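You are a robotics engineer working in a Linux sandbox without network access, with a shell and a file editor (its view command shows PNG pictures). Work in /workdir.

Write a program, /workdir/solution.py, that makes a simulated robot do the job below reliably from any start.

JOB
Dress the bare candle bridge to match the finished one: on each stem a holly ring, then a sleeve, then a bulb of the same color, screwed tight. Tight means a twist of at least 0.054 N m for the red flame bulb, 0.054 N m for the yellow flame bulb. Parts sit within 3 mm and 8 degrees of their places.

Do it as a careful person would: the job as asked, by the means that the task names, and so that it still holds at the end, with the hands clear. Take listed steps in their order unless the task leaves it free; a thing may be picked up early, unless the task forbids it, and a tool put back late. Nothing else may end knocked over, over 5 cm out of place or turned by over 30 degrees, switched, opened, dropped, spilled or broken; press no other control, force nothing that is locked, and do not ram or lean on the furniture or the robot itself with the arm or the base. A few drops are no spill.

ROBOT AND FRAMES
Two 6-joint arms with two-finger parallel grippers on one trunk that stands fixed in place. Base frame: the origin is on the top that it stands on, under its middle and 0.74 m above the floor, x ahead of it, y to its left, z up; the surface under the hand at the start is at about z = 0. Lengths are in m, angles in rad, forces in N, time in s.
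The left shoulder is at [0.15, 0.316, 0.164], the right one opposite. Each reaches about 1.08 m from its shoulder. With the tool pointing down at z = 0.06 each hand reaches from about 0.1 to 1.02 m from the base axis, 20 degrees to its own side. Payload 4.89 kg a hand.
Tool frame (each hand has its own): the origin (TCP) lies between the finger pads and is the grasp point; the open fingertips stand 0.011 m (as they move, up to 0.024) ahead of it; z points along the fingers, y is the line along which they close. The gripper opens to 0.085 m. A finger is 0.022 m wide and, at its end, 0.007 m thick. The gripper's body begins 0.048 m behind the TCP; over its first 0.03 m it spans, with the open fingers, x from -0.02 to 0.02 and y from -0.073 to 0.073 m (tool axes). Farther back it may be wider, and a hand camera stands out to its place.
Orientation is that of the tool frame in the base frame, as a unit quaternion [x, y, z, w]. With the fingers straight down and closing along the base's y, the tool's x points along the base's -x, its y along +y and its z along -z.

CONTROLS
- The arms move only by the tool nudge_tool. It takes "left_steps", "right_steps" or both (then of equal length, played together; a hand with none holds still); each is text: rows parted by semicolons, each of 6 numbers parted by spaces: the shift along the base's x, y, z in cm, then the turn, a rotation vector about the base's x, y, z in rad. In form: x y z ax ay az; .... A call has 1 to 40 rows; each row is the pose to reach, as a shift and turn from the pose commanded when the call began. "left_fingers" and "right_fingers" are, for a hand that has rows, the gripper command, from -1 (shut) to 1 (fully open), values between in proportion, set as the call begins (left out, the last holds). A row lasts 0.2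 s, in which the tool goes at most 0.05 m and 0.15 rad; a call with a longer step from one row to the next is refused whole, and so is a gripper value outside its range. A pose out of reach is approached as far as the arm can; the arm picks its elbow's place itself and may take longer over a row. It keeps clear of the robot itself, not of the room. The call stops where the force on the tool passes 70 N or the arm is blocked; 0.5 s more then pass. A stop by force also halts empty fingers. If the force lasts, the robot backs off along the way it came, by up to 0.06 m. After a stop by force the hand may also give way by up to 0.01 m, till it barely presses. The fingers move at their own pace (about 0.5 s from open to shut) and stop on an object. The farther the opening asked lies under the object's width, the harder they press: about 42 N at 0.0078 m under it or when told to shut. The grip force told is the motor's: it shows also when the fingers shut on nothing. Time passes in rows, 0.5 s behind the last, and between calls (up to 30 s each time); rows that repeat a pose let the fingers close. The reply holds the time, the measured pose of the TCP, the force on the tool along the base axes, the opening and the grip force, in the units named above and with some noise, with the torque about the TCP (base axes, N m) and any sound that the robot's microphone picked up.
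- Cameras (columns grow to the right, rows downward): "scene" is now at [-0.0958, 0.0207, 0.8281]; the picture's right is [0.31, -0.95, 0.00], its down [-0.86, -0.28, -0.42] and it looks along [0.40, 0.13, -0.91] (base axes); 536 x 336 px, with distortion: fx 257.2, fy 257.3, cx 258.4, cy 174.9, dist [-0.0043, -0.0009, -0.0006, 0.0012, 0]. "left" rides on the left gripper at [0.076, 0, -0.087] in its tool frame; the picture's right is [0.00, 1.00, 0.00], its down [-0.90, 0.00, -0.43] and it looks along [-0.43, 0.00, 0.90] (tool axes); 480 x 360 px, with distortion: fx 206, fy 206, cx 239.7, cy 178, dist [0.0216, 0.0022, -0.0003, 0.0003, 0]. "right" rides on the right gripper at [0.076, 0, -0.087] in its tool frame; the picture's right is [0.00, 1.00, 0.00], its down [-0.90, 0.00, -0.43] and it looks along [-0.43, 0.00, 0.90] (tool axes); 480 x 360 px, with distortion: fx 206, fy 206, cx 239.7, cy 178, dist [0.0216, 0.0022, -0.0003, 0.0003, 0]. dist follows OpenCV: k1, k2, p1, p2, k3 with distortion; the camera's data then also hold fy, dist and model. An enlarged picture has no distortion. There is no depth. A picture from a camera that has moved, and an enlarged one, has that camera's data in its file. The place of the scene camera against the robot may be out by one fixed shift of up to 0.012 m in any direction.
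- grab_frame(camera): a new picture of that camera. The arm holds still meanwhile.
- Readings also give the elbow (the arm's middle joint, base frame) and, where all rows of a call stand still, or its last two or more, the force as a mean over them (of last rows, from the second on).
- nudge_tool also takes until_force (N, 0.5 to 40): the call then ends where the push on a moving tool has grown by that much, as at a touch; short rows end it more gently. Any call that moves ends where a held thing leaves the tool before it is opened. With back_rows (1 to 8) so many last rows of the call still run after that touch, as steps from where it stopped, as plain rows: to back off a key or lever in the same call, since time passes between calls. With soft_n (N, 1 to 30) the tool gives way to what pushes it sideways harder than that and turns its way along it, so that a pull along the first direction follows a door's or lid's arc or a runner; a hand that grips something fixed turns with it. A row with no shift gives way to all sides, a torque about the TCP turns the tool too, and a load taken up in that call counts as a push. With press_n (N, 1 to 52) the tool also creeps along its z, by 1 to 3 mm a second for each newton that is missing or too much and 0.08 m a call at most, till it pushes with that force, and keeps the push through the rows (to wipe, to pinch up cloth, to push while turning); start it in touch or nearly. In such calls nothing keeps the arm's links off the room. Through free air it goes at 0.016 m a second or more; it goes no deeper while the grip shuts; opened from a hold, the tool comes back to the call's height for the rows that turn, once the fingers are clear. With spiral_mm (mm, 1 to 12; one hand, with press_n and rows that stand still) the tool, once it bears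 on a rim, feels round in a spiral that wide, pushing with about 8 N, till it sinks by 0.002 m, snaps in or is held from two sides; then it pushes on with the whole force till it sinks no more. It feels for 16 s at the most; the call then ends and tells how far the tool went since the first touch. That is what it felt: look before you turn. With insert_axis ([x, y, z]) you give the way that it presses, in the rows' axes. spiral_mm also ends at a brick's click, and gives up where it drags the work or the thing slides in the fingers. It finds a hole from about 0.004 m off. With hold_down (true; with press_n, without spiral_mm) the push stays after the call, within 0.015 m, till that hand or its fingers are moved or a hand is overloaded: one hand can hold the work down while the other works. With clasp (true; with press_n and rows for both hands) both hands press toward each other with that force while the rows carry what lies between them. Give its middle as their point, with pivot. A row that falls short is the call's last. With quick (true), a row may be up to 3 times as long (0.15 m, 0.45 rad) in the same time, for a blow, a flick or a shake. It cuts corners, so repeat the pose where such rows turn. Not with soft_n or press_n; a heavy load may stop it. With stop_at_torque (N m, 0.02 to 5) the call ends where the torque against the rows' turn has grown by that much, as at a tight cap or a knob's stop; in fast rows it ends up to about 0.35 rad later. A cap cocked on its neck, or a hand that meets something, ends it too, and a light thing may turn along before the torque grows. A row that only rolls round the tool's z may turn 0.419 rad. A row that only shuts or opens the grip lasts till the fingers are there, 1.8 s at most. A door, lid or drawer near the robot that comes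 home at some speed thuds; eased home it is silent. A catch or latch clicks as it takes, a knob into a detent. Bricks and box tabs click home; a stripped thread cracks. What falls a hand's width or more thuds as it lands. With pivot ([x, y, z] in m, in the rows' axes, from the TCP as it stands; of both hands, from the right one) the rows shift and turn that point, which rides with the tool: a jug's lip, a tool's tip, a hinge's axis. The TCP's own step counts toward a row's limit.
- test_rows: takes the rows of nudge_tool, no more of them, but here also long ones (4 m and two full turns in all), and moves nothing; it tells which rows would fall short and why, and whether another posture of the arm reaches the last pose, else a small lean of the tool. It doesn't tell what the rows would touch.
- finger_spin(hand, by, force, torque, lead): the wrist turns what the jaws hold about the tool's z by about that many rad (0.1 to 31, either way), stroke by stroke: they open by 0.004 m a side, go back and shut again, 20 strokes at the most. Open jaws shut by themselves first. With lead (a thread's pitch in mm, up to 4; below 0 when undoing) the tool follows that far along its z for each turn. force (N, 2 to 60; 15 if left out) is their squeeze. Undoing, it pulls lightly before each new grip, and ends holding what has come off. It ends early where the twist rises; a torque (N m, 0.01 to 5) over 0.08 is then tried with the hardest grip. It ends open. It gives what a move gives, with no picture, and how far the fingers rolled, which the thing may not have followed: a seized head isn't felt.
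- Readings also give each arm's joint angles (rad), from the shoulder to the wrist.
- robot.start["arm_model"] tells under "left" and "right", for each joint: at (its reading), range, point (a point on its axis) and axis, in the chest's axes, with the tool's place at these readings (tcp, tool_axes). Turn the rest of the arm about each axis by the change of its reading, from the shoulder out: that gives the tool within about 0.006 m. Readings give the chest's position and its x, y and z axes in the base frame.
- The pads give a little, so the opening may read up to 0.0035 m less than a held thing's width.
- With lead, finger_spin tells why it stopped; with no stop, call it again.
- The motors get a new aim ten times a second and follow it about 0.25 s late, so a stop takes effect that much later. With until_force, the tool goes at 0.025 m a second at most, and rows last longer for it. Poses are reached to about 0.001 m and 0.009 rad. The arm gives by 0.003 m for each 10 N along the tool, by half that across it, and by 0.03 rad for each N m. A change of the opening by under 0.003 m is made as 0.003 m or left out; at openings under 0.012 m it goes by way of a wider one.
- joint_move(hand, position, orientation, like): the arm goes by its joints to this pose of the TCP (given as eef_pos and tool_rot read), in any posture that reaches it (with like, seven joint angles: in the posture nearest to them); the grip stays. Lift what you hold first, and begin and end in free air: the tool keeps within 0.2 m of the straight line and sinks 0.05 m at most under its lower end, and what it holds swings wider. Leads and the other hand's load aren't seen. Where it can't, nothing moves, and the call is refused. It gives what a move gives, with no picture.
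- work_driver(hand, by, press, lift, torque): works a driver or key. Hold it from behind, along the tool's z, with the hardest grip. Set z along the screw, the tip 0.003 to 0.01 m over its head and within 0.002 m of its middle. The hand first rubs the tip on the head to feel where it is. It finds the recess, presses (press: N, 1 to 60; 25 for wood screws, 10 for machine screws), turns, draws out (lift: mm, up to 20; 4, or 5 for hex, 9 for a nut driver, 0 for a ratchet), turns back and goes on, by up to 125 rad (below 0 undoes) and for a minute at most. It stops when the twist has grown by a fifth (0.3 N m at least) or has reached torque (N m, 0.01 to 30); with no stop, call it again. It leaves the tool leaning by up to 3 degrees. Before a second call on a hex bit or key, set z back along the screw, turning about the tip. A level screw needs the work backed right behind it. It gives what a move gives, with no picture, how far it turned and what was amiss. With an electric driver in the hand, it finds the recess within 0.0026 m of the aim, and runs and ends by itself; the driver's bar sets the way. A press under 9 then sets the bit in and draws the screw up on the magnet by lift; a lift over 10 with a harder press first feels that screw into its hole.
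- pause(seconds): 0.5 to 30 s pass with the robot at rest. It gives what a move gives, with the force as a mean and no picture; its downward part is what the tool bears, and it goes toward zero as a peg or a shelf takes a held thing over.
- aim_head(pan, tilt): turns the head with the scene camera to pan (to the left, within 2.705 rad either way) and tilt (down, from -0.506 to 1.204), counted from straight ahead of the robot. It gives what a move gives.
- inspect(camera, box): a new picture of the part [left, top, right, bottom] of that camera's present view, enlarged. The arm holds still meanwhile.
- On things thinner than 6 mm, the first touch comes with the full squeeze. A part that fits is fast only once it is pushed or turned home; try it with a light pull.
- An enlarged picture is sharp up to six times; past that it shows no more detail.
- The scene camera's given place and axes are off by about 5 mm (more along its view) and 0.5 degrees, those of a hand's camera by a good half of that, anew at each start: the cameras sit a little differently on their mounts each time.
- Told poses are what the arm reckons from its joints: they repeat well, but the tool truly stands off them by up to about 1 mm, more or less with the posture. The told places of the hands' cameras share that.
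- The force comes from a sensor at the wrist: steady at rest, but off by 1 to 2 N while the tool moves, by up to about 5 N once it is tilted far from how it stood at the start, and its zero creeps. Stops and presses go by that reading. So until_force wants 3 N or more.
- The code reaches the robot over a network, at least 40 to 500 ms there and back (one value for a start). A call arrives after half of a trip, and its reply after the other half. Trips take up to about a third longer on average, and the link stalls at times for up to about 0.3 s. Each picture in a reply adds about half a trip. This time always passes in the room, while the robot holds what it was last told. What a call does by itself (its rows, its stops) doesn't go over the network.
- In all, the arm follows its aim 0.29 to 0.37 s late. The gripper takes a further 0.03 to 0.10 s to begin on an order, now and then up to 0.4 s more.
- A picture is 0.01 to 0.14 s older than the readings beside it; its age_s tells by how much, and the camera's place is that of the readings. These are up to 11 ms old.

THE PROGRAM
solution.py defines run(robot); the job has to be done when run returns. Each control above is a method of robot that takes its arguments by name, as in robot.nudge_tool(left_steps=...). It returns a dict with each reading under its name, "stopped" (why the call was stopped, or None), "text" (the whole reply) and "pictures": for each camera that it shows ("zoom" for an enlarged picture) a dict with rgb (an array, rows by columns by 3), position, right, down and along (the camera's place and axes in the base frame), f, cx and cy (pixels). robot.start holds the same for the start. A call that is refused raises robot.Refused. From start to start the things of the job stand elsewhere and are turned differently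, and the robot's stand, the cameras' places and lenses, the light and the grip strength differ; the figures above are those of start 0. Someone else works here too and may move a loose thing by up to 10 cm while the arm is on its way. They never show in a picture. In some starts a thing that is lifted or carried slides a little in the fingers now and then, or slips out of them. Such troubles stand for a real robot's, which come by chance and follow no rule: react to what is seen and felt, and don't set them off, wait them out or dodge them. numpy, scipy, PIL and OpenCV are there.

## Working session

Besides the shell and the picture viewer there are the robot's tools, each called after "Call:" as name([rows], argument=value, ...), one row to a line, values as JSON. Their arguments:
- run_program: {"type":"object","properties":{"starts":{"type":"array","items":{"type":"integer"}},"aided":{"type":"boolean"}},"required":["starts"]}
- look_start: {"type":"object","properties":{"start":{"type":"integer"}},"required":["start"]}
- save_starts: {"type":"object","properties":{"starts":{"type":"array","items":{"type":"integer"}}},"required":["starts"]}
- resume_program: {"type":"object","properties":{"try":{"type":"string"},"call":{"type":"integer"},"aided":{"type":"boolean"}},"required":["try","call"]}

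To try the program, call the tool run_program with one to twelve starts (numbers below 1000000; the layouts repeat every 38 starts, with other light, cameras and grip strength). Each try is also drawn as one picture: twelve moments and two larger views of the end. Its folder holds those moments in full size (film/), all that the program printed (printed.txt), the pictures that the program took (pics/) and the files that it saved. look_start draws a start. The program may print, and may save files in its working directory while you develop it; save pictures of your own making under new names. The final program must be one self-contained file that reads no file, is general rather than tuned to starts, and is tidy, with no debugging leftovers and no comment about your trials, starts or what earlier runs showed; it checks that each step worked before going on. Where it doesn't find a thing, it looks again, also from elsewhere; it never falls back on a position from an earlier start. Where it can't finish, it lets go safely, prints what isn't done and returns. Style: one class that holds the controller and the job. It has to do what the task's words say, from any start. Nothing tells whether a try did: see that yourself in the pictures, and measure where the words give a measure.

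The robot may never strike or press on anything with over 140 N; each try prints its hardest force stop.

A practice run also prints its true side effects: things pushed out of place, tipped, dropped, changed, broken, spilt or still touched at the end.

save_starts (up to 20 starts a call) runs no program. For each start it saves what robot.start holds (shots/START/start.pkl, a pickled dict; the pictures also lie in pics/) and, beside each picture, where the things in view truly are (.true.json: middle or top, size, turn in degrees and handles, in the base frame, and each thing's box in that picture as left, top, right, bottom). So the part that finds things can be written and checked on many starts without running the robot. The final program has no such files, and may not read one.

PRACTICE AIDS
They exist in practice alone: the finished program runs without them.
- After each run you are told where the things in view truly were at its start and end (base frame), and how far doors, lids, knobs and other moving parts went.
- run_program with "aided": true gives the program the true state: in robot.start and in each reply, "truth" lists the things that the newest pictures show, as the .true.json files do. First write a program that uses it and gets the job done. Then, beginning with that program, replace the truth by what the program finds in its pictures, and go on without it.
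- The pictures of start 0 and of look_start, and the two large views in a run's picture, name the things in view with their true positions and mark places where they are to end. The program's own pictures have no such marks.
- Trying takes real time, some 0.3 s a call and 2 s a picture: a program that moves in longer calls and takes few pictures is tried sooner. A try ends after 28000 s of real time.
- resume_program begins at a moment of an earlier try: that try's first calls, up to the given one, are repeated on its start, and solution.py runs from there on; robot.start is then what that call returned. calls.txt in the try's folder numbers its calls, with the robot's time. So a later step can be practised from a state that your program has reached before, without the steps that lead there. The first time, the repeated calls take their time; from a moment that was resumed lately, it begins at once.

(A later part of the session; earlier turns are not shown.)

```bash
cd /workdir; ls runs | tail -20; wc -l src/*.py
```

```text
021_start3
021_start4
022_start0
022_start1
022_start15
022_start2
022_start22
022_start23
022_start3
022_start35
023_start22
024_start35
025_start12
025_start15
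025_start2
025_start35
025_start5
025_start6
025_start7
025_start9
  177 src/p1_shapes.py
  251 src/p2_arm.py
   97 src/p3_view.py
  175 src/p4_find.py
  239 src/p4b_measure.py
   78 src/p4c_grasp.py
  158 src/p5_motion.py
  144 src/p6_look.py
  411 src/p7_job.py
 1730 total
```

```bash
cd /workdir; cat runs/025_start12/printed.txt | head -50; wc runs/025_start12/log.txt; tail -150 runs/025_start12/log.txt | cut -c1-220
```

```text
The bulb on stem 1 is tight at 0.10 N m.
Trying again: a pose was out of reach.
Trying again: a pose was out of reach.
Trying again: a pose was out of reach.
Trying again: a pose was out of reach.
Trying again: a pose was out of reach.
Trying again: a pose was out of reach.
Trying again: a pose was out of reach.
Trying again: a pose was out of reach.
Trying again: a pose was out of reach.
Trying again: a pose was out of reach.
Trying again: a pose was out of reach.
Trying again: a pose was out of reach.
Trying again: a pose was out of reach.
The hand could not be taken away: a pose was out of reach.
Not done: the bulb on stem 2.
Not done: the bulb on stem 3.
Not done: screwing tight the bulb on stem 2.
Not done: screwing tight the bulb on stem 3.
  241  4071 23062 runs/025_start12/log.txt
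 277.6   #145 pick p [502.8, 97.3, 90.8] F [-1.3, -0.3, -1.6] Tz 0.06 gap 0.0332
 279.3   #146 pick p [502.6, 96.4, 79.1] F [-1.1, -0.4, -0.9] Tz 0.03 gap 0.0332
 281.1   #147 set_fingers p [502.6, 96.5, 79.2] F [-1.4, -0.2, -0.9] Tz 0.06 gap 0.0232
 284.0 #149 slip_on left 1
 287.7   fit measure_held sleeve pic 61 score 0.80 at [336.9, 48.9, 205.2] dfoot [0.4, -0.2, -0.2] daxis 0.1 z 1.000
 287.7   fit locate_stem socket pic 62 score 0.68 at [316.1, 14.3, 142.0] dfoot [-0.1, 0.2, 0.0] daxis 0.0 z 1.000
 287.7 #152 lower_onto left
 292.0   #154 lower_onto p [317.0, 16.3, 224.2] F [-1.6, -0.1, -1.7] Tz 0.08 gap 0.0232
 294.8   #155 lower_onto p [317.0, 16.9, 209.6] F [-1.3, -0.1, -1.5] Tz 0.07 gap 0.0232
 294.8   depth 11.2 True off -0.1
 298.8   #156 slip_on p [316.8, 16.7, 142.9] F [-1.1, -0.2, -1.8] Tz 0.05 gap 0.0232
 300.8   #157 slip_on p [316.8, 16.7, 135.7] F [-0.6, -0.6, -0.8] Tz 0.0 gap 0.0232 stopped in row 7 (left hand): the force on the tool changed by as much as was asked; the commanded pose now lies on the row's line
 302.6   #158 set_fingers p [316.8, 16.7, 135.7] F [-0.8, -0.3, -1.8] Tz 0.02 gap 0.0332
 304.0   fit slip_on sleeve pic 63 score 0.81 at [315.8, 14.0, 99.5] dfoot [-0.3, -0.6, 1.0] daxis 0.4 z 1.000
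 304.0 #160 examine left ('sleeve', None, 0.06, [188.5, 30.6, 30.0], [0.0, -0.0, 1.0])
 307.9   fit examine sleeve pic 65 score 0.95 at [187.4, 26.3, 31.8] dfoot [-0.2, 0.6, 1.8] daxis 0.2 z 1.000
 307.9 #163 pick left ('sleeve', None, 0.06, [187.3, 26.2, 30.0], [0.0, -0.0, 1.0])
 312.3   fit pick sleeve pic 66 score 0.98 at [188.0, 25.9, 31.1] dfoot [0.7, -0.3, 1.1] daxis 0.1 z 1.000
 315.0   #166 pick p [190.2, 27.9, 66.1] F [-1.2, -0.2, -2.1] Tz 0.05 gap 0.0332
 316.8   #167 pick p [190.4, 27.6, 54.0] F [-0.7, -0.5, -1.4] Tz 0.0 gap 0.0332
 318.6   #168 set_fingers p [190.4, 27.6, 54.0] F [-0.7, -0.4, -1.4] Tz 0.0 gap 0.0237
 321.6 #170 slip_on left 2
 325.4   fit measure_held sleeve pic 67 score 0.38 at [326.6, 132.8, 145.0] dfoot [-1.3, -0.7, 1.8] daxis 0.3 z 1.000
 325.4   fit measure_held sleeve pic 67 score 0.83 at [327.1, 132.7, 148.1] dfoot [1.9, -0.3, -2.5] daxis 0.2 z 1.000
 325.4   fit measure_held sleeve pic 67 score 0.83 at [327.1, 132.7, 148.1] dfoot [-0.0, 0.0, 0.0] daxis 0.0 z 1.000
 325.4   fit locate_stem socket pic 68 score 0.83 at [306.5, 98.8, 97.0] dfoot [-0.3, -0.0, 0.0] daxis 0.0 z 1.000
 325.4 #173 lower_onto left
 329.8   #175 lower_onto p [307.8, 101.5, 153.3] F [-0.6, 0.1, -1.6] Tz 0.01 gap 0.0237
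 332.6   #176 lower_onto p [307.1, 101.6, 139.0] F [-1.5, 0.0, -1.5] Tz 0.08 gap 0.0237
 332.6   depth 11.1 True off 0.1
 335.6   #177 slip_on p [307.4, 101.8, 97.1] F [-1.2, -0.5, -1.7] Tz 0.04 gap 0.0237
 337.6   #178 slip_on p [307.7, 101.7, 90.3] F [-1.0, -0.6, -1.3] Tz 0.03 gap 0.0237 stopped in row 7 (left hand): the force on the tool changed by as much as was asked; the commanded pose now lies on the row's line
 339.4   #179 set_fingers p [307.8, 101.7, 90.3] F [-1.1, -0.6, -2.1] Tz 0.04 gap 0.0332
 340.8   fit slip_on sleeve pic 69 score 0.82 at [306.8, 98.9, 67.3] dfoot [0.2, -0.0, 1.3] daxis 0.5 z 1.000
 340.8 #181 examine left ('bulb', 'red', 0.057, [191.1, -231.6, 11.0], [-0.68, -0.74, 0.0])
 345.5   fit examine bulb pic 71 score 0.81 at [192.3, -228.5, 10.4] dfoot [-0.4, 0.4, -0.6] daxis 0.0 z -0.001
 345.5 #184 pick left ('bulb', 'red', 0.057, [192.3, -228.5, 11.0], [-0.68, -0.73, -0.0])
 350.1   fit pick bulb pic 72 score 0.80 at [192.7, -228.6, 10.2] dfoot [0.5, -0.1, -0.0] daxis 1.7 z -0.030
 352.9   #187 pick p [191.0, -229.7, 37.8] F [0.0, 0.2, 0.8] Tz 0.0 gap 0.0332
 354.5   #188 pick p [191.4, -230.4, 25.2] F [0.3, 0.0, 0.6] Tz 0.02 gap 0.0332
 356.3   #189 set_fingers p [191.3, -230.4, 25.2] F [0.1, -0.2, 0.8] Tz 0.02 gap 0.0216
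 359.3 #191 stand_in left 0
 367.2   fit measure_held bulb pic 73 score 0.86 at [324.1, -70.5, 166.0] dfoot [0.9, -0.8, 1.0] daxis 2.3 z 0.999
 367.2   fit measure_held bulb pic 73 score 0.85 at [323.8, -70.7, 166.3] dfoot [0.3, -0.0, -0.2] daxis 0.3 z 0.999
 367.2   fit locate_stem socket pic 74 score 0.78 at [324.4, -70.1, 97.0] dfoot [-0.7, 0.1, 0.0] daxis 0.0 z 1.000
 367.2 #194 lower_onto left
 371.2   #196 lower_onto p [315.1, -80.5, 129.5] F [3.2, 2.8, 7.3] Tz 0.1 gap 0.0216
 373.3   #197 lower_onto p [315.0, -80.8, 122.1] F [3.7, 1.9, 8.0] Tz 0.13 gap 0.0216 stopped in row 7 (left hand): the force on the tool changed by as much as was asked; the commanded pose now lies on the row's line
 373.3   depth 4.3 True off -0.4
 375.1   #198 set_fingers p [314.8, -80.0, 122.0] F [3.7, 2.4, 7.0] Tz 0.18 gap 0.0316
 376.9 #199 tighten left 0
 382.6   fit tighten bulb pic 75 score 0.67 at [325.4, -70.4, 119.2] dfoot [1.1, -0.2, -0.3] daxis 0.2 z 1.000
 386.2   #202 tighten p [324.5, -69.7, 133.6] F [-0.7, -0.2, 0.6] Tz 0.0 gap 0.0316
 426.6   #203 spin p [325.2, -70.2, 129.7] F [-0.6, -0.1, -0.1] Tz -0.01 gap 0.0323 fingers rolled: 10.001 strokes: 5
 474.1   #204 spin p [324.8, -69.3, 126.8] F [-0.4, -0.3, -0.2] Tz -0.01 gap 0.0328 fingers rolled: 8.779 strokes: 6 stopped: the twist at the wrist rose to the torque asked for
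 475.5   #205 twist_after p [324.8, -69.3, 126.8] F [-0.6, -0.3, -0.1] Tz 0.0 gap 0.0328
 477.4   #206 set_fingers p [324.8, -69.3, 126.9] F [-0.8, 0.0, 0.0] Tz -0.04 gap 0.0211
 478.9   #207 twist_after p [324.9, -69.4, 126.9] F [-0.3, -0.4, -0.2] Tz 0.02 gap 0.0211
 480.2   #208 twist_after p [324.9, -69.4, 126.9] F [-0.4, -0.3, -0.1] Tz 0.06 gap 0.0211
 481.6   #209 twist_after p [324.9, -69.4, 126.9] F [-0.7, -0.3, 0.1] Tz 0.03 gap 0.0211
 483.0   #210 twist_after p [324.9, -69.4, 126.9] F [-0.9, -0.8, 0.0] Tz 0.06 gap 0.0211
 484.4   #211 twist_after p [324.9, -69.4, 126.9] F [-0.6, -0.2, -0.1] Tz 0.04 gap 0.0211
 485.8   #212 twist_after p [324.9, -69.5, 126.9] F [-0.4, -0.3, 0.1] Tz 0.06 gap 0.0211
 487.2   #213 twist_after p [325.0, -69.5, 126.9] F [-0.5, -0.6, -0.1] Tz 0.14 gap 0.0211
 489.0   #214 set_fingers p [324.9, -69.5, 126.8] F [-0.6, -0.1, -0.2] Tz -0.01 gap 0.0312
 489.0 PRINT The bulb on stem 1 is tight at 0.10 N m.
 499.3 #216 examine right ('bulb', 'yellow', 0.057, [175.1, -365.0, 11.0], [-0.29, 0.96, 0.0])
 504.8   fit examine bulb pic 77 score 0.82 at [175.1, -365.6, 12.3] dfoot [0.2, -0.5, 1.5] daxis 0.7 z -0.005
 504.8 #219 pick right ('bulb', 'yellow', 0.057, [175.1, -365.6, 11.0], [-0.3, 0.95, -0.0])
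 510.3   #220 travel p [175.6, -351.5, 93.4] F [-0.7, 0.1, -0.7] Tz 0.03 gap 0.0416 right hand out of reach, approached as far as the arm can: row 19 (row 19: the arm would meet the robot's body; short by 0.008 m a
 510.3 PRINT Trying again: a pose was out of reach.
 510.3 #220 examine right ('bulb', 'yellow', 0.057, [175.1, -365.6, 11.0], [-0.3, 0.95, -0.0])
 517.5   fit examine bulb pic 79 score 0.83 at [175.1, -365.3, 12.6] dfoot [-0.3, 0.7, 1.7] daxis 0.3 z -0.006
 517.5 #223 pick right ('bulb', 'yellow', 0.057, [175.1, -365.3, 11.0], [-0.31, 0.95, -0.01])
 525.2   fit pick bulb pic 80 score 0.73 at [175.1, -365.6, 10.1] dfoot [0.2, -0.2, -0.7] daxis 0.6 z -0.015
 527.3   #226 pick p [175.3, -350.5, 51.2] F [-0.8, -0.1, -0.3] Tz 0.05 gap 0.0416 right hand out of reach, approached as far as the arm can: row 2 (row 2: the arm would meet the robot's body; short by 0.004 m and
 527.3 PRINT Trying again: a pose was out of reach.
 527.3 #226 examine right ('bulb', 'yellow', 0.057, [175.1, -365.3, 11.0], [-0.31, 0.95, -0.01])
 534.7   fit examine bulb pic 82 score 0.83 at [175.1, -365.4, 12.6] dfoot [-0.4, 0.8, 1.7] daxis 0.2 z 0.001
 534.7 #229 pick right ('bulb', 'yellow', 0.057, [175.1, -365.4, 11.0], [-0.31, 0.95, 0.0])
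 542.4   fit pick bulb pic 83 score 0.73 at [175.6, -365.7, 10.3] dfoot [0.6, -0.2, -0.2] daxis 1.0 z -0.016
 544.3   #232 pick p [175.3, -351.3, 52.3] F [-1.6, 0.5, -0.9] Tz 0.13 gap 0.0416 right hand out of reach, approached as far as the arm can: row 2 (row 2: the arm would meet the robot's body; short by 0.005 m and
 544.3 PRINT Trying again: a pose was out of reach.
 544.3 #232 examine right ('bulb', 'yellow', 0.057, [175.1, -365.4, 11.0], [-0.31, 0.95, 0.0])
 551.8   fit examine bulb pic 85 score 0.85 at [175.3, -365.5, 12.7] dfoot [-0.2, 0.7, 1.7] daxis 0.1 z -0.000
 551.8 #235 pick right ('bulb', 'yellow', 0.057, [175.3, -365.5, 11.0], [-0.31, 0.95, -0.0])
 559.4   fit pick bulb pic 86 score 0.72 at [175.3, -365.5, 10.5] dfoot [0.1, 0.1, -0.1] daxis 0.8 z -0.013
 561.5   #238 pick p [175.8, -350.5, 52.7] F [-1.0, 0.3, -0.5] Tz 0.06 gap 0.0416 right hand out of reach, approached as far as the arm can: row 2 (row 2: the arm would meet the robot's body; short by 0.005 m and
 561.5 PRINT Trying again: a pose was out of reach.
 561.5 #238 examine right ('bulb', 'yellow', 0.057, [175.3, -365.5, 11.0], [-0.31, 0.95, -0.0])
 568.9   fit examine bulb pic 88 score 0.82 at [175.3, -365.7, 12.5] dfoot [-0.4, 0.9, 1.6] daxis 0.2 z -0.002
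 568.9 #241 pick right ('bulb', 'yellow', 0.057, [175.2, -365.6, 11.0], [-0.3, 0.95, -0.0])
 576.5   fit pick bulb pic 89 score 0.80 at [175.4, -366.3, 10.0] dfoot [0.2, -0.6, -0.6] daxis 0.9 z -0.017
 578.5   #244 pick p [176.0, -350.6, 52.0] F [-1.0, 0.0, -0.4] Tz 0.07 gap 0.0416 right hand out of reach, approached as far as the arm can: row 2 (row 2: the arm would meet the robot's body; short by 0.005 m and
 578.5 PRINT Trying again: a pose was out of reach.
 578.5 #244 examine right ('bulb', 'yellow', 0.057, [175.2, -365.6, 11.0], [-0.3, 0.95, -0.0])
 585.9   fit examine bulb pic 91 score 0.82 at [175.3, -365.4, 12.4] dfoot [-0.3, 0.8, 1.6] daxis 0.4 z -0.004
 585.9 #247 pick right ('bulb', 'yellow', 0.057, [175.3, -365.4, 11.0], [-0.31, 0.95, -0.0])
 593.7   fit pick bulb pic 92 score 0.77 at [175.5, -366.5, 9.9] dfoot [0.3, -1.1, -0.7] daxis 0.8 z -0.018
 595.7   #250 pick p [175.9, -351.5, 52.3] F [-0.8, 0.6, -0.6] Tz 0.05 gap 0.0416 right hand out of reach, approached as far as the arm can: row 2 (row 2: the arm would meet the robot's body; short by 0.005 m and
 595.7 PRINT Trying again: a pose was out of reach.
 595.7 #250 examine right ('bulb', 'yellow', 0.057, [175.3, -365.4, 11.0], [-0.31, 0.95, -0.0])
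 603.1   fit examine bulb pic 94 score 0.83 at [175.3, -365.5, 12.5] dfoot [-0.4, 0.9, 1.5] daxis 0.1 z 0.000
 603.1 #253 pick right ('bulb', 'yellow', 0.057, [175.3, -365.5, 11.0], [-0.31, 0.95, 0.0])
 610.8   fit pick bulb pic 95 score 0.72 at [175.3, -365.8, 10.4] dfoot [0.2, -0.3, -0.2] daxis 0.9 z -0.015
 612.8   #256 pick p [176.1, -351.2, 52.7] F [-1.3, -0.1, -0.7] Tz 0.1 gap 0.0416 right hand out of reach, approached as far as the arm can: row 2 (row 2: the arm would meet the robot's body; short by 0.005 m and
 612.8 PRINT Trying again: a pose was out of reach.
 612.8 #256 examine right ('bulb', 'yellow', 0.057, [175.3, -365.5, 11.0], [-0.31, 0.95, 0.0])
 620.2   fit examine bulb pic 97 score 0.84 at [175.1, -365.6, 12.6] dfoot [-0.4, 0.7, 1.8] daxis 0.3 z -0.003
 620.2 #259 pick right ('bulb', 'yellow', 0.057, [175.1, -365.6, 11.0], [-0.3, 0.95, -0.0])
 627.9   fit pick bulb pic 98 score 0.72 at [175.1, -365.7, 10.2] dfoot [0.2, -0.1, -0.4] daxis 0.8 z -0.015
 629.9   #262 pick p [175.4, -350.8, 51.6] F [-0.8, 0.3, -1.0] Tz 0.05 gap 0.0416 right hand out of reach, approached as far as the arm can: row 2 (row 2: the arm would meet the robot's body; short by 0.005 m and
 629.9 PRINT Trying again: a pose was out of reach.
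 629.9 #262 examine right ('bulb', 'yellow', 0.057, [175.1, -365.6, 11.0], [-0.3, 0.95, -0.0])
 637.3   fit examine bulb pic 100 score 0.84 at [175.0, -365.6, 12.6] dfoot [-0.3, 0.6, 1.7] daxis 0.2 z -0.004
 637.3 #265 pick right ('bulb', 'yellow', 0.057, [175.0, -365.6, 11.0], [-0.31, 0.95, -0.0])
 645.1   fit pick bulb pic 101 score 0.72 at [175.4, -365.7, 10.4] dfoot [0.5, -0.1, -0.2] daxis 0.7 z -0.015
 647.0   #268 pick p [175.8, -350.9, 52.6] F [-0.9, 0.7, -0.4] Tz 0.06 gap 0.0416 right hand out of reach, approached as far as the arm can: row 2 (row 2: the arm would meet the robot's body; short by 0.005 m and
 647.0 PRINT Trying again: a pose was out of reach.
 647.0 #268 examine right ('bulb', 'yellow', 0.057, [175.0, -365.6, 11.0], [-0.31, 0.95, -0.0])
 654.5   fit examine bulb pic 103 score 0.84 at [175.3, -365.6, 12.5] dfoot [-0.2, 0.8, 1.6] daxis 0.2 z -0.002
 654.5 #271 pick right ('bulb', 'yellow', 0.057, [175.3, -365.6, 11.0], [-0.31, 0.95, -0.0])
 662.2   fit pick bulb pic 104 score 0.74 at [175.6, -366.1, 10.1] dfoot [0.3, -0.4, -0.5] daxis 0.9 z -0.017
 664.1   #274 pick p [175.5, -351.3, 52.1] F [-0.7, 0.2, 0.1] Tz 0.03 gap 0.0416 right hand out of reach, approached as far as the arm can: row 2 (row 2: the arm would meet the robot's body; short by 0.005 m and
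 664.1 PRINT Trying again: a pose was out of reach.
 664.1 #274 examine right ('bulb', 'yellow', 0.057, [175.3, -365.6, 11.0], [-0.31, 0.95, -0.0])
 671.6   fit examine bulb pic 106 score 0.85 at [175.4, -365.5, 12.7] dfoot [-0.3, 0.8, 1.9] daxis 0.4 z -0.006
 671.6 #277 pick right ('bulb', 'yellow', 0.057, [175.4, -365.5, 11.0], [-0.3, 0.95, -0.01])
 679.3   fit pick bulb pic 107 score 0.73 at [175.8, -365.9, 10.3] dfoot [0.5, -0.4, -0.4] daxis 0.7 z -0.016
 681.3   #280 pick p [176.0, -350.9, 52.2] F [-0.7, 0.6, -0.4] Tz 0.04 gap 0.0416 right hand out of reach, approached as far as the arm can: row 2 (row 2: the arm would meet the robot's body; short by 0.005 m and
 681.3 PRINT Trying again: a pose was out of reach.
 681.3 #280 examine right ('bulb', 'yellow', 0.057, [175.4, -365.5, 11.0], [-0.3, 0.95, -0.01])
 688.8   fit examine bulb pic 109 score 0.82 at [175.0, -365.4, 12.2] dfoot [-0.3, 0.7, 1.4] daxis 0.3 z -0.003
 688.8 #283 pick right ('bulb', 'yellow', 0.057, [175.0, -365.4, 11.0], [-0.31, 0.95, -0.0])
 696.5   fit pick bulb pic 110 score 0.74 at [175.4, -365.9, 10.1] dfoot [0.5, -0.5, -0.5] daxis 0.8 z -0.017
 698.5   #286 pick p [176.1, -350.7, 51.7] F [-0.5, 0.1, -1.0] Tz 0.03 gap 0.0416 right hand out of reach, approached as far as the arm can: row 2 (row 2: the arm would meet the robot's body; short by 0.005 m and
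 698.5 PRINT Trying again: a pose was out of reach.
 698.5 #286 examine right ('bulb', 'yellow', 0.057, [175.0, -365.4, 11.0], [-0.31, 0.95, -0.0])
 705.9   fit examine bulb pic 112 score 0.82 at [175.2, -365.6, 12.8] dfoot [-0.5, 0.8, 1.9] daxis 0.4 z -0.002
 705.9 #289 pick right ('bulb', 'yellow', 0.057, [175.2, -365.6, 11.0], [-0.3, 0.95, -0.0])
 713.7   fit pick bulb pic 113 score 0.79 at [175.4, -366.1, 10.0] dfoot [0.4, -0.5, -0.5] daxis 0.9 z -0.018
 715.6   #292 pick p [176.3, -350.8, 52.5] F [-0.5, -0.2, -0.3] Tz 0.02 gap 0.0416 right hand out of reach, approached as far as the arm can: row 2 (row 2: the arm would meet the robot's body; short by 0.005 m and
 715.6 PRINT Trying again: a pose was out of reach.
 716.9   #293 travel p [175.1, -351.6, 67.7] F [-0.6, 0.3, -0.8] Tz 0.02 gap 0.0416 right hand out of reach, approached as far as the arm can: row 2 (row 2: the arm would meet the robot's body; short by 0.037 m and
 716.9 PRINT The hand could not be taken away: a pose was out of reach.
 716.9 PRINT Not done: the bulb on stem 2.
 716.9 PRINT Not done: the bulb on stem 3.
 716.9 PRINT Not done: screwing tight the bulb on stem 2.
 716.9 PRINT Not done: screwing tight the bulb on stem 3.
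 716.9 END cpu 35.291801612
```

```bash
cd /workdir; cat src/p2_arm.py
```

```text
# ---------------------------------------------------------------- the arms

HANDS = ("left", "right")
OTHER = {"left": "right", "right": "left"}
SIDE = {"left": 1.0, "right": -1.0}
SHOULDER = {"left": np.array([0.06, 0.42, 0.164]), "right": np.array([0.06, -0.42, 0.164])}
UPPER_ARM, FOREARM, WRIST_OFFSET, WRIST_LINK, TOOL_LENGTH = 0.425, 0.392, 0.134, 0.1, 0.242
JOINT_LOW = np.array([-2.9, -1.55, 0.3, -1.05, 0.4, -2.9])
JOINT_HIGH = np.array([2.9, 1.85, 2.82, 4.6, 2.74, 2.9])
JOINT_WEIGHTS = np.array([1.0, 1.0, 1.0, 0.6, 0.6, 0.4])
ROUTE_SPREAD = np.array([0.3, 0.3, 0.4, 0.4, 0.2, 0.3])
PARKED = np.array([-2.8, -0.2, 0.75, 0.55, np.pi / 2, 0.0])
ROW_SHIFT, ROW_TURN, ROW_JOINT = 0.047, 0.143, 0.2
YAWS = np.arange(24) * np.pi / 12
FULL_GAP = 0.085
TRAVEL_HEIGHT = 0.22
CAMERA_PLACE = np.array([0.0763, 0.0, -0.0864])
CAMERA_AXES = unit(np.array([[0, 1, 0], [-0.9028, 0, -0.43], [-0.43, 0, 0.9028]]))
TRUNK = np.vstack([
    rod_balls([0, 0, 0.1], [-0.14, 0, 0.8], 0.024, 0.02),
    balls([-0.11, 0, 0.85], 0.1),
    balls(0.034 * level(np.arange(12) * np.pi / 6) + 0.03 * UP, 0.02),
    balls([0, 0, 0.06], 0.04),
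    rod_balls([-0.11, 0.015, 0.094], [0.065, 0.015, 0.094], 0.014, 0.014),
    rod_balls([-0.11, -0.015, 0.094], [0.065, -0.015, 0.094], 0.014, 0.014),
])


def arm_plane(hand, first_joint):
    """The direction in which an arm points, and the one toward its shoulder's side."""
    angle = -SIDE[hand] * first_joint
    return level(angle), SIDE[hand] * level(angle - np.pi / 2)


def inverse_kinematics(hand, place, axes):
    """Joint angles (nan where out of reach) for one tool pose or for an array of them."""
    side, z = SIDE[hand], axes[..., 2]
    wrist = place - TOOL_LENGTH * z - SHOULDER[hand]
    with np.errstate(invalid="ignore"):
        q1 = (-side * np.arctan2(wrist[..., 1], wrist[..., 0])
              - np.arcsin(WRIST_OFFSET / np.hypot(wrist[..., 0], wrist[..., 1])))
        ahead, across = arm_plane(hand, q1)
        link = side * unit(np.cross(across, z))
        wrist = wrist - WRIST_LINK * link
        out, up = dot(wrist, ahead), wrist[..., 2]
        q3 = np.arccos((out**2 + up**2 - UPPER_ARM**2 - FOREARM**2) / (2 * UPPER_ARM * FOREARM))
        q2 = np.arctan2(out, up) - np.arctan2(FOREARM * np.sin(q3), UPPER_ARM + FOREARM * np.cos(q3))
        q4 = q2 + q3 + np.pi / 2 - np.arctan2(dot(link, ahead), link[..., 2])
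        q4 = (q4 + 1.335) % (2 * np.pi) - 1.335
        q5 = np.arccos(np.clip(dot(across, z), -1, 1))
        q6 = -side * np.arctan2(dot(np.cross(-link, axes[..., 0]), z), dot(-link, axes[..., 0]))
    return np.stack([q1, q2, q3, q4, q5, q6], -1)


def forward_kinematics(hand, q):
    """The tool's pose, and the links as capsules (start, end, radius) from the base outward."""
    side, base = SIDE[hand], SHOULDER[hand]
    ahead, across = arm_plane(hand, q[..., 0])

    def pitched(angle):
        return np.sin(angle)[..., None] * ahead + np.cos(angle)[..., None] * UP

    elbow = base + UPPER_ARM * pitched(q[..., 1])
    forearm_end = elbow + FOREARM * pitched(q[..., 1] + q[..., 2])
    link = pitched(q[..., 1] + q[..., 2] - q[..., 3] + np.pi / 2)
    wrist = forearm_end + WRIST_OFFSET * across + WRIST_LINK * link
    z = np.cos(q[..., 4:5]) * across + side * np.sin(q[..., 4:5]) * np.cross(link, across)
    x = -np.cos(q[..., 5:6]) * link + side * np.sin(q[..., 5:6]) * np.cross(z, link)
    column = base + 0 * across
    links = [
        (column - 0.14 * UP, column + 0.02 * UP, 0.06),
        (column + 0.038 * across, column + 0.158 * across, 0.06),
        (column + 0.138 * across, elbow + 0.138 * across, 0.05),
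        (elbow + 0.027 * across, elbow + 0.147 * across, 0.055),
        (elbow + 0.007 * across, forearm_end + 0.007 * across, 0.04),
        (forearm_end - 0.013 * across, forearm_end + 0.127 * across, 0.042),
        (wrist - 0.12 * link, wrist, 0.042),
        (wrist - 0.02 * z, wrist + 0.09 * z, 0.042),
    ]
    return Rec(place=wrist + TOOL_LENGTH * z, axes=np.stack([x, np.cross(z, x), z], -1), links=links)


def fingertip(gap):
    """How far the fingertips stand ahead of the TCP at this opening."""
    return 0.024 - 0.0572 * (1 - np.sqrt(1 - ((gap / 2 - 0.005) / 0.0572) ** 2))


def gripper_boxes(gap):
    """The gripper as boxes in the tool frame: their middles and half sizes."""
    tip, half, width = fingertip(gap), gap / 2, 0.064 + 0.009 * gap / FULL_GAP
    spans = [((-0.02, 0.02), (-width, width), (-0.1, -0.046)),
             ((-0.038, 0.038), (-0.042, 0.042), (-0.145, -0.078)),
             ((0.062, 0.1), (-0.015, 0.015), (-0.12, -0.079)),
             ((0.036, 0.07), (-0.006, 0.006), (-0.125, -0.098)),
             ((-0.056, -0.036), (-0.016, 0.016), (-0.13, -0.082))]
    for s in (1, -1):
        spans += [((-0.011, 0.011), (s * half, s * (half + 0.008)), (tip - 0.012, tip)),
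                  ((-0.011, 0.011), (s * half, s * (half + 0.014)), (tip - 0.038, tip - 0.012)),
                  ((-0.018, 0.018), (s * half, s * (half + 0.032)), (tip - 0.07, tip - 0.038))]
    spans = np.array(spans)
    return spans.mean(-1), np.abs(np.diff(spans)[..., 0]) / 2


def arm_balls(hand, q):
    """A whole arm with its open gripper as balls."""
    arm = forward_kinematics(hand, q)
    hand_balls = balls([[0, 0, -0.09], [0, 0.04, -0.03], [0, -0.04, -0.03], [0.06, 0, -0.1]], 0.05)
    hand_balls[:, :3] = arm.place + hand_balls[:, :3] @ arm.axes.T
    return np.vstack([hand_balls] + [rod_balls(*link, spacing=0.04) for link in arm.links])


def links_to_balls(links, cloud):
    """For each pose, the least distance from the capsules to balls (shared or one set per pose)."""
    least = np.inf
    for start, end, radius in links:
        span, offset = (end - start)[:, None], cloud[..., :3] - start[:, None]
        t = np.clip(dot(offset, span) / dot(span, span), 0, 1)[..., None]
        distance = np.linalg.norm(offset - t * span, axis=-1) - cloud[..., 3] - radius
        least = np.minimum(least, distance.min(-1))
    return least


def hand_to_balls(arm, gap, cloud, load=None):
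    """For each pose, the least distance (up to 0.06) from the gripper and its load to balls."""
    local = (cloud[..., :3] - arm.place[:, None]) @ arm.axes
    radii = np.broadcast_to(cloud[..., 3], local.shape[:2])
    near = np.linalg.norm(local - [0, 0, -0.04], axis=-1) < radii + 0.18
    pose, local, radii = np.nonzero(near)[0], local[near][:, None], radii[near]
    middles, halves = gripper_boxes(gap)
    distance = np.linalg.norm(np.maximum(np.abs(local - middles) - halves, 0), axis=-1).min(-1)
    if load is not None:
        to_load = np.linalg.norm(local - load[:, :3], axis=-1) - load[:, 3]
        distance = np.minimum(distance, to_load.min(-1))
    least = np.full(len(arm.place), 0.06)
    np.minimum.at(least, pose, distance - radii)
    return least


def clearance(hand, q, gap, scene, load=None):
    """For each row of joint angles, the room to the robot itself, to things and to the table.

    scene holds the things and the other arm as balls, and the x of the wall; load is a held thing
    as balls in the tool frame. The margins that the robot keeps from itself are taken off.
    """
    room = np.full((len(q), 3), -1.0)
    valid = np.all((q >= JOINT_LOW) & (q <= JOINT_HIGH), axis=-1)
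    if not valid.any():
        return room
    arm = forward_kinematics(hand, q[valid])
    t = np.linspace(0, 1, 9)[:, None]
    inner = np.concatenate([
        np.concatenate([a[:, None] + t * (b - a)[:, None], np.full((len(a), 9, 1), r)], -1)
        for a, b, r in arm.links[:3]], 1)
    middles, halves = gripper_boxes(gap)
    centres = arm.place[:, None] + middles @ arm.axes.transpose(0, 2, 1)
    extents = halves @ np.abs(arm.axes).transpose(0, 2, 1)
    wrist_ends = np.stack([end for link in arm.links[4:] for end in link[:2]], 1)
    outward = dot(arm.links[7][0] - SHOULDER[hand], arm_plane(hand, q[valid, 0])[0])
    to_robot = [
        links_to_balls(arm.links[5:], inner) - 0.034,
        hand_to_balls(arm, gap, inner, load) - 0.028,
        links_to_balls(arm.links[1:], scene.other_arm) - 0.045,
        hand_to_balls(arm, gap, scene.other_arm, load) - 0.04,
        links_to_balls(arm.links[1:], TRUNK) - 0.004,
        hand_to_balls(arm, gap, TRUNK, load) - 0.002,
        scene.wall - (centres + extents)[..., 0].max(-1),
        scene.wall - wrist_ends[..., 0].max(-1) - 0.045,
        outward - 0.08,
    ]
    to_things = [
        links_to_balls(arm.links[1:2] + arm.links[4:], scene.things[::2]) - 0.012,
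        hand_to_balls(arm, gap, scene.things, load),
    ]
    lowest = (centres - extents)[..., 2]
    to_table = [lowest.min(-1), lowest[:, :5].min(-1) - 0.005, wrist_ends[..., 2].min(-1) - 0.06]
    if load is not None:
        heights = arm.place[:, None, 2] + arm.axes[:, 2] @ load[:, :3].T
        to_table.append((heights - load[:, 3]).min(-1))
    room[valid] = np.column_stack([np.min(r, axis=0) for r in (to_robot, to_things, to_table)])
    return room


def joint_path(hand, corners, step=1.0):
    """Joint angles along straight joint moves, spaced by step times the length of a fast row."""
    fine = np.vstack([np.linspace(a, b, 40, endpoint=False) for a, b in zip(corners, corners[1:])]
                     + [corners[-1]])
    arm = forward_kinematics(hand, fine)
    turns = Rotation.from_matrix(arm.axes[1:] @ arm.axes[:-1].transpose(0, 2, 1)).magnitude()
    lengths = np.max([np.linalg.norm(np.diff(arm.place, axis=0), axis=1) / ROW_SHIFT,
                      turns / ROW_TURN, np.abs(np.diff(fine, axis=0)).max(1) / ROW_JOINT], axis=0)
    done = np.concatenate([[0], np.cumsum(lengths + 1e-9)])
    marks = eased(done[-1] / step) * done[-1]
    return np.column_stack([np.interp(marks, done, q) for q in fine.T])


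def eased(length):
    """Fractions of a way of this many full steps, with shorter steps at both ends."""
    index = np.arange(int(np.ceil(length + 1.0)))
    steps = np.minimum(1.0, 0.5 * (1 + np.minimum(index, index[::-1])))
    return np.cumsum(steps) / steps.sum()


def straight_path(start, end, shift=ROW_SHIFT):
    """Places and axes along the straight way between two poses."""
    spin = Rotation.from_matrix(end[1] @ start[1].T).as_rotvec()
    length = max(np.linalg.norm(end[0] - start[0]) / shift, np.linalg.norm(spin) / ROW_TURN)
    t = eased(length)[:, None]
    return start[0] + t * (end[0] - start[0]), turn(t * spin) @ start[1]


def lifted(places, *heights):
    return [places + height * UP for height in heights]


def way_up(hand, q, room):
    """Joint angles straight up from these to the travel height, or as far as the robot allows."""
    arm, (to_robot, _, to_table) = forward_kinematics(hand, q), room(q[None])[0]
    lifts = np.arange(0.02, TRAVEL_HEIGHT - max(to_table, 0) + 0.019, 0.02)[:, None]
    way = inverse_kinematics(hand, arm.place + lifts * UP, np.tile(arm.axes, (len(lifts), 1, 1)))
    free = np.logical_and.accumulate(room(way)[:, 0] > min(to_robot, 0) - 0.002)
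    return [q, *way[free]]


def find_route(hand, start, goal, room):
    """Corners of a short joint path on which room stays positive, or None."""

    def is_free(a, b):
        path = joint_path(hand, [a, b], 0.4)
        return room(path[2::5]).min(initial=1) > 0 and room(path).min() > 0

    if is_free(start, goal):
        return [start, goal]
    random = np.random.default_rng(0)
    trees = ([[start]], [[goal]])
    for spread in (0.5, 1.0, 1.5, 2.5):
        share = np.clip(random.uniform(-0.3, 1.3, (200, 1)), 0, 1)
        stops = start + share * (goal - start) + spread * random.normal(size=(200, 6)) * ROUTE_SPREAD
        stops = stops[room(stops) > 0.004]
        detours = sum(np.linalg.norm((stops - q) * JOINT_WEIGHTS, axis=1) for q in (start, goal))
        for stop in stops[np.argsort(detours)[:25]]:
            found = []
            for tree in trees:
                near = sorted(tree[1:], key=lambda way: np.abs(way[-1] - stop).max())[:2]
                found.append(next((w for w in tree[:1] + near if is_free(w[-1], stop)), None))
                if found[-1]:
                    tree.append(found[-1] + [stop])
            if all(found):
                return found[0] + [stop] + found[1][::-1]
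    return None
```

```bash
cd /workdir; cat src/p5_motion.py; cat src/p4c_grasp.py
```

```text
# ---------------------------------------------------------------- the controller and the job

WIDE_BOX = (75, 0, 405, 248)
SURVEY_SPOTS = ((0.1, 0.16), (0.3, 0.13), (0.52, 0.13), (0.52, 0.38), (0.3, 0.38))
SURVEY_YAWS = (-0.2, 0, 0.2, np.pi - 0.2, np.pi, np.pi + 0.2)
MOUNT_DOUBT = np.array([0.003, 0.003, 0.006, 0.005, 0.005, 0.005])
TWIST_NEEDED, TWIST_WANTED = 0.054, 0.115
MOST_STEPS, MOST_FAILURES = 80, 12


class Failed(Exception):
    """A step did not work out."""


class BridgeDresser:
    """Finds the things, and fits rings, sleeves and bulbs to the bare bridge."""

    def __init__(self, robot):
        self.robot = robot
        self.reading = dict(robot.start)
        self.hand = "left"
        self.held = None
        self.mount = {hand: np.zeros(6) for hand in HANDS}
        self.offset = {hand: np.zeros(3) for hand in HANDS}
        self.bare = self.finished = None
        self.boards, self.parts, self.colours, self.views = [], [], [], []
        self.tight, self.screwed = [False] * 3, [0.0] * 3
        self.wall = max(0.6, *(self.pose(hand)[0][0] + 0.03 for hand in HANDS))
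        self.surveys = 0
        self.outdated = True

    # ------------------------------------------------------------ moving

    def call(self, control, **arguments):
        try:
            reply = getattr(self.robot, control)(**arguments)
        except self.robot.Refused as reason:
            raise Failed(f"{control} was refused: {reason}") from reason
        self.reading.update(reply)
        return reply

    def pose(self, hand=None):
        """The tool's place and axes, in agreement with its camera's last picture."""
        hand = hand or self.hand
        axes = Rotation.from_quat(self.reading[f"{hand}_tool_rot"]).as_matrix()
        return self.reading[f"{hand}_eef_pos"] + self.offset[hand], axes

    def joints(self, hand=None):
        return np.delete(self.reading[f"{hand or self.hand}_joint angles"], 2)

    def gap(self):
        return self.reading[f"{self.hand}_finger_gap"]

    def fixtures(self):
        return [thing for thing in (self.bare, self.finished, *self.boards) if thing]

    def scene(self, hand, without=None, other_joints=PARKED):
        things = [thing for thing in self.fixtures() + self.parts if thing is not without]
        cloud = np.vstack([thing_balls(thing) for thing in things] + [balls([0, 0, 0.0], 0.01)])
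        return Rec(things=cloud, other_arm=arm_balls(OTHER[hand], other_joints), wall=self.wall)

    def follow(self, places, axes, opening=None, **options):
        """Plays poses as rows; returns why the call was stopped, if it was."""
        if opening is not None:
            options[f"{self.hand}_fingers"] = float(np.clip(2 * opening / FULL_GAP - 1, -1, 1))
        for rows in np.array_split(np.arange(len(places)), (len(places) + 39) // 40):
            place, now = self.pose()
            steps = np.hstack([100 * (places[rows] - place),
                               Rotation.from_matrix(axes[rows] @ now.T).as_rotvec()])
            options[f"{self.hand}_steps"] = "; ".join(" ".join(f"{v:.4f}" for v in row) for row in steps)
            reply = self.call("nudge_tool", **options)
            if self.held and opening is None and (
                    self.gap() < self.held.width - SQUEEZE + 0.0012 or "left the tool" in reply["text"]):
                kind, self.held, self.outdated = self.held.kind, None, True
                raise Failed(f"the {kind} has slipped out of the fingers")
            if reply["stopped"]:
                return reply["stopped"]
            if "out of reach" in reply["text"]:
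                raise Failed("a pose was out of reach")
        return None

    def feel(self, place, axes=None, shift=ROW_SHIFT, **options):
        """Moves the tool along a straight line; returns why it was stopped, if it was."""
        start = self.pose()
        places, frames = straight_path(start, (place, start[1] if axes is None else axes), shift)
        index = np.append(np.arange(len(places)), -1)
        return self.follow(places[index], frames[index], **options)

    def slide(self, place, axes=None, **options):
        stopped = self.feel(place, axes, **options)
        if stopped:
            raise Failed(f"the {self.hand} hand was stopped: {stopped}")

    def rise(self, height, **options):
        self.slide(self.pose()[0] + height * UP, **options)

    def set_fingers(self, opening):
        place, axes = self.pose()
        self.follow(np.array([place] * 4), np.array([axes] * 4), opening)

    def travel(self, goal, opening=None):
        """Takes the arm straight up, over and round all known things, and down to these joint angles."""
        hand, start = self.hand, np.clip(self.joints(), JOINT_LOW, JOINT_HIGH)
        scene = self.scene(hand, other_joints=self.joints(OTHER[hand]))
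        load, gap = self.held and thing_balls(self.held), max(self.gap(), opening or 0)

        def room(q):
            return clearance(hand, q, gap, scene, load)

        up, down = way_up(hand, start, room), way_up(hand, goal, room)[::-1]
        ends = room(np.array([up[-1], down[0]])).min(0)
        wanted = np.minimum([0, 0.02, TRAVEL_HEIGHT], ends - [0.002, 0.002, 0.015])
        route = ends[1] > 0 and room(np.array(down)).min() > -0.005 and find_route(
            hand, up[-1], down[0], lambda q: (room(q) - wanted).min(-1))
        if not route:
            raise Failed(f"no free way was found for the {hand} arm")
        path = np.vstack([joint_path(hand, way) for way in (up, route, down) if len(way) > 1] + [goal])
        arm = forward_kinematics(hand, path)
        stopped = self.follow(arm.place, arm.axes, opening)
        if stopped:
            self.outdated = True
            raise Failed(f"the {hand} arm was stopped on its way: {stopped}")

    def park(self):
        if np.abs(self.joints() - PARKED).max() > 0.1:
            self.travel(PARKED)

    def use(self, hand):
        """Parks the other arm and goes on with this one."""
        self.hand = OTHER[hand]
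        self.park()
        self.hand = hand

    def ranked(self, hand, stages, axes, gap, penalty=0.0, without=None, load=None):
        """Indices of the tool's axes that have room at their places in all stages, the best first."""
        scene = self.scene(hand, without)
        q = inverse_kinematics(hand, stages[0], axes)
        cost = 0.1 * np.nan_to_num(np.abs(q - self.joints(hand)) @ JOINT_WEIGHTS) + penalty
        room = np.full(len(axes), 0.012)
        for places in stages:
            left = np.nonzero(room > 0.0005)[0]
            q = inverse_kinematics(hand, places[left], axes[left])
            robot, things, table = clearance(hand, q, gap, scene, load).T
            room[left] = np.min([room[left], robot + 0.002, things, np.sign(table + 0.002)], axis=0)
        return [i for i in np.argsort(cost - 150 * room) if room[i] > 0.0005]

    def go_to_any(self, places, axes, order, opening=None):
        """Travels to the first of these poses to which there is a way; returns its index."""
        for i in order[:5]:
            before = self.reading["time_s"]
            try:
                self.travel(inverse_kinematics(self.hand, places[i], axes[i]), opening)
                return i
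            except Failed:
                if self.reading["time_s"] > before:
                    raise
        raise Failed(f"the {self.hand} arm does not get there")

# ---------------------------------------------------------------- ways to hold the parts

WIDTH = {"ring": 0.049, "sleeve": 0.023, "bulb": 0.0215}
PLAY, SQUEEZE = 0.01, 0.005
PAD_HALF_WIDTH, PAD_CLEARANCE = 0.011, 0.0012
# What a grasp allows: to put the part on a stem, to stand it up, or only to put it elsewhere.
TO_STEM, TO_STAND, TO_MOVE = 2, 1, 0


def grasp_lying(thing, skew, lean):
    """A lying part is raised with the camera at its top end and the fingers leaning to its foot."""
    endwise, askew = abs(np.sin(skew)) > 0.9, 0.1 < abs(np.sin(skew)) < 0.9
    raising = skew == 0 and 0 < lean < 0.6
    width = thing.length if endwise else WIDTH[thing.kind]
    axes = tool_down(heading(-thing.axis) + skew, lean)
    point = middle(thing) if thing.kind == "bulb" or not raising else thing.foot + (thing.length - 0.02) * thing.axis
    across = 0.005 * np.sign(lean) * endwise
    depth = (BULB_RADIUS - PAD_CLEARANCE - (PAD_HALF_WIDTH - abs(across)) * abs(np.sin(lean))) / np.cos(lean)
    return Rec(place=point + axes @ [-across, 0, depth - fingertip(width)], axes=axes, width=width,
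               opening=width + PLAY * (1 + askew), penalty=2 * abs(lean - 0.35) + 2 * endwise + 3 * askew,
               use=TO_MOVE if not raising else TO_STEM if thing.kind == "bulb" else TO_STAND)


def grasp_standing(thing, yaw, lean):
    """A ring or a standing sleeve goes to its stem with the camera over its bore."""
    width, axes = WIDTH[thing.kind], tool_down(yaw, lean)
    if thing.kind == "ring":
        corner = axes @ [-PAD_HALF_WIDTH, 0, fingertip(width)]
        offset = PAD_CLEARANCE * UP - corner + 0.004 * level(yaw)
    else:
        offset = (thing.length - 0.006) * UP - (axes @ CAMERA_PLACE) * [1, 1, 0] * (lean < -0.5)
    tilt = turn_between(UP, thing.axis)
    return Rec(place=thing.foot + tilt @ offset, axes=tilt @ axes, width=width, opening=width + PLAY,
               penalty=3 * abs(lean + 0.6), use=TO_STEM if lean < -0.4 else TO_MOVE)


def grasps_of(thing):
    """Tool poses that hold a part, each with a way to it from straight above and one from behind."""
    if is_lying(thing):
        skews = np.add.outer([0, np.pi], [0, -0.35, 0.35, np.pi / 2]).ravel()
        leans = (0.4, 0.55, 0.25, 0.1, 0.75, -0.15, -0.45, -0.75)
        grasps = [grasp_lying(thing, skew, lean) for skew in skews for lean in leans]
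    else:
        leans = {"ring": (-0.55, -0.7, -0.1), "sleeve": (-0.7, -0.1)}[thing.kind]
        grasps = [grasp_standing(thing, yaw, lean) for lean in leans for yaw in YAWS]
    return [changed(grasp, above=grasp.place + 0.012 * UP + 0.038 * way, penalty=grasp.penalty + extra)
            for grasp in grasps if grasp.opening < FULL_GAP for way, extra in ((UP, 0), (-grasp.axes[:, 2], 1.5))]


def stacked(records, field):
    return np.array([getattr(record, field) for record in records])


def as_held(thing, place, axes):
    """A part in the frame of a tool at this pose."""
    return moved(thing, -axes.T @ place, axes.T)


def poses_for(held, point, up=None):
    """Tool poses, turned about the vertical, that bring the middle of a held part to a point.

    up is the direction in the tool's frame that is to point up: the part's axis if left out.
    """
    axes = turn(YAWS[:, None] * UP) @ turn_between(held.axis if up is None else up, UP)
    return point - axes @ middle(held), axes


def resting_up(held, upright):
    """The direction in the tool's frame that points up when a held part stands, or lies."""
    return held.axis if upright else unit(held.up - (held.up @ held.axis) * held.axis)


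def looking_past(held, places, axes):
    """Tool places, drawn back from a stem's mouth, from which it is seen past the held part."""
    over, back = {"ring": (0.025, 0.045), "sleeve": (0.02, 0.04), "bulb": (0.04, 0.0)}[held.kind]
    return places + over * UP - back * unit(axes[..., 2] * [1, 1, 0])
```

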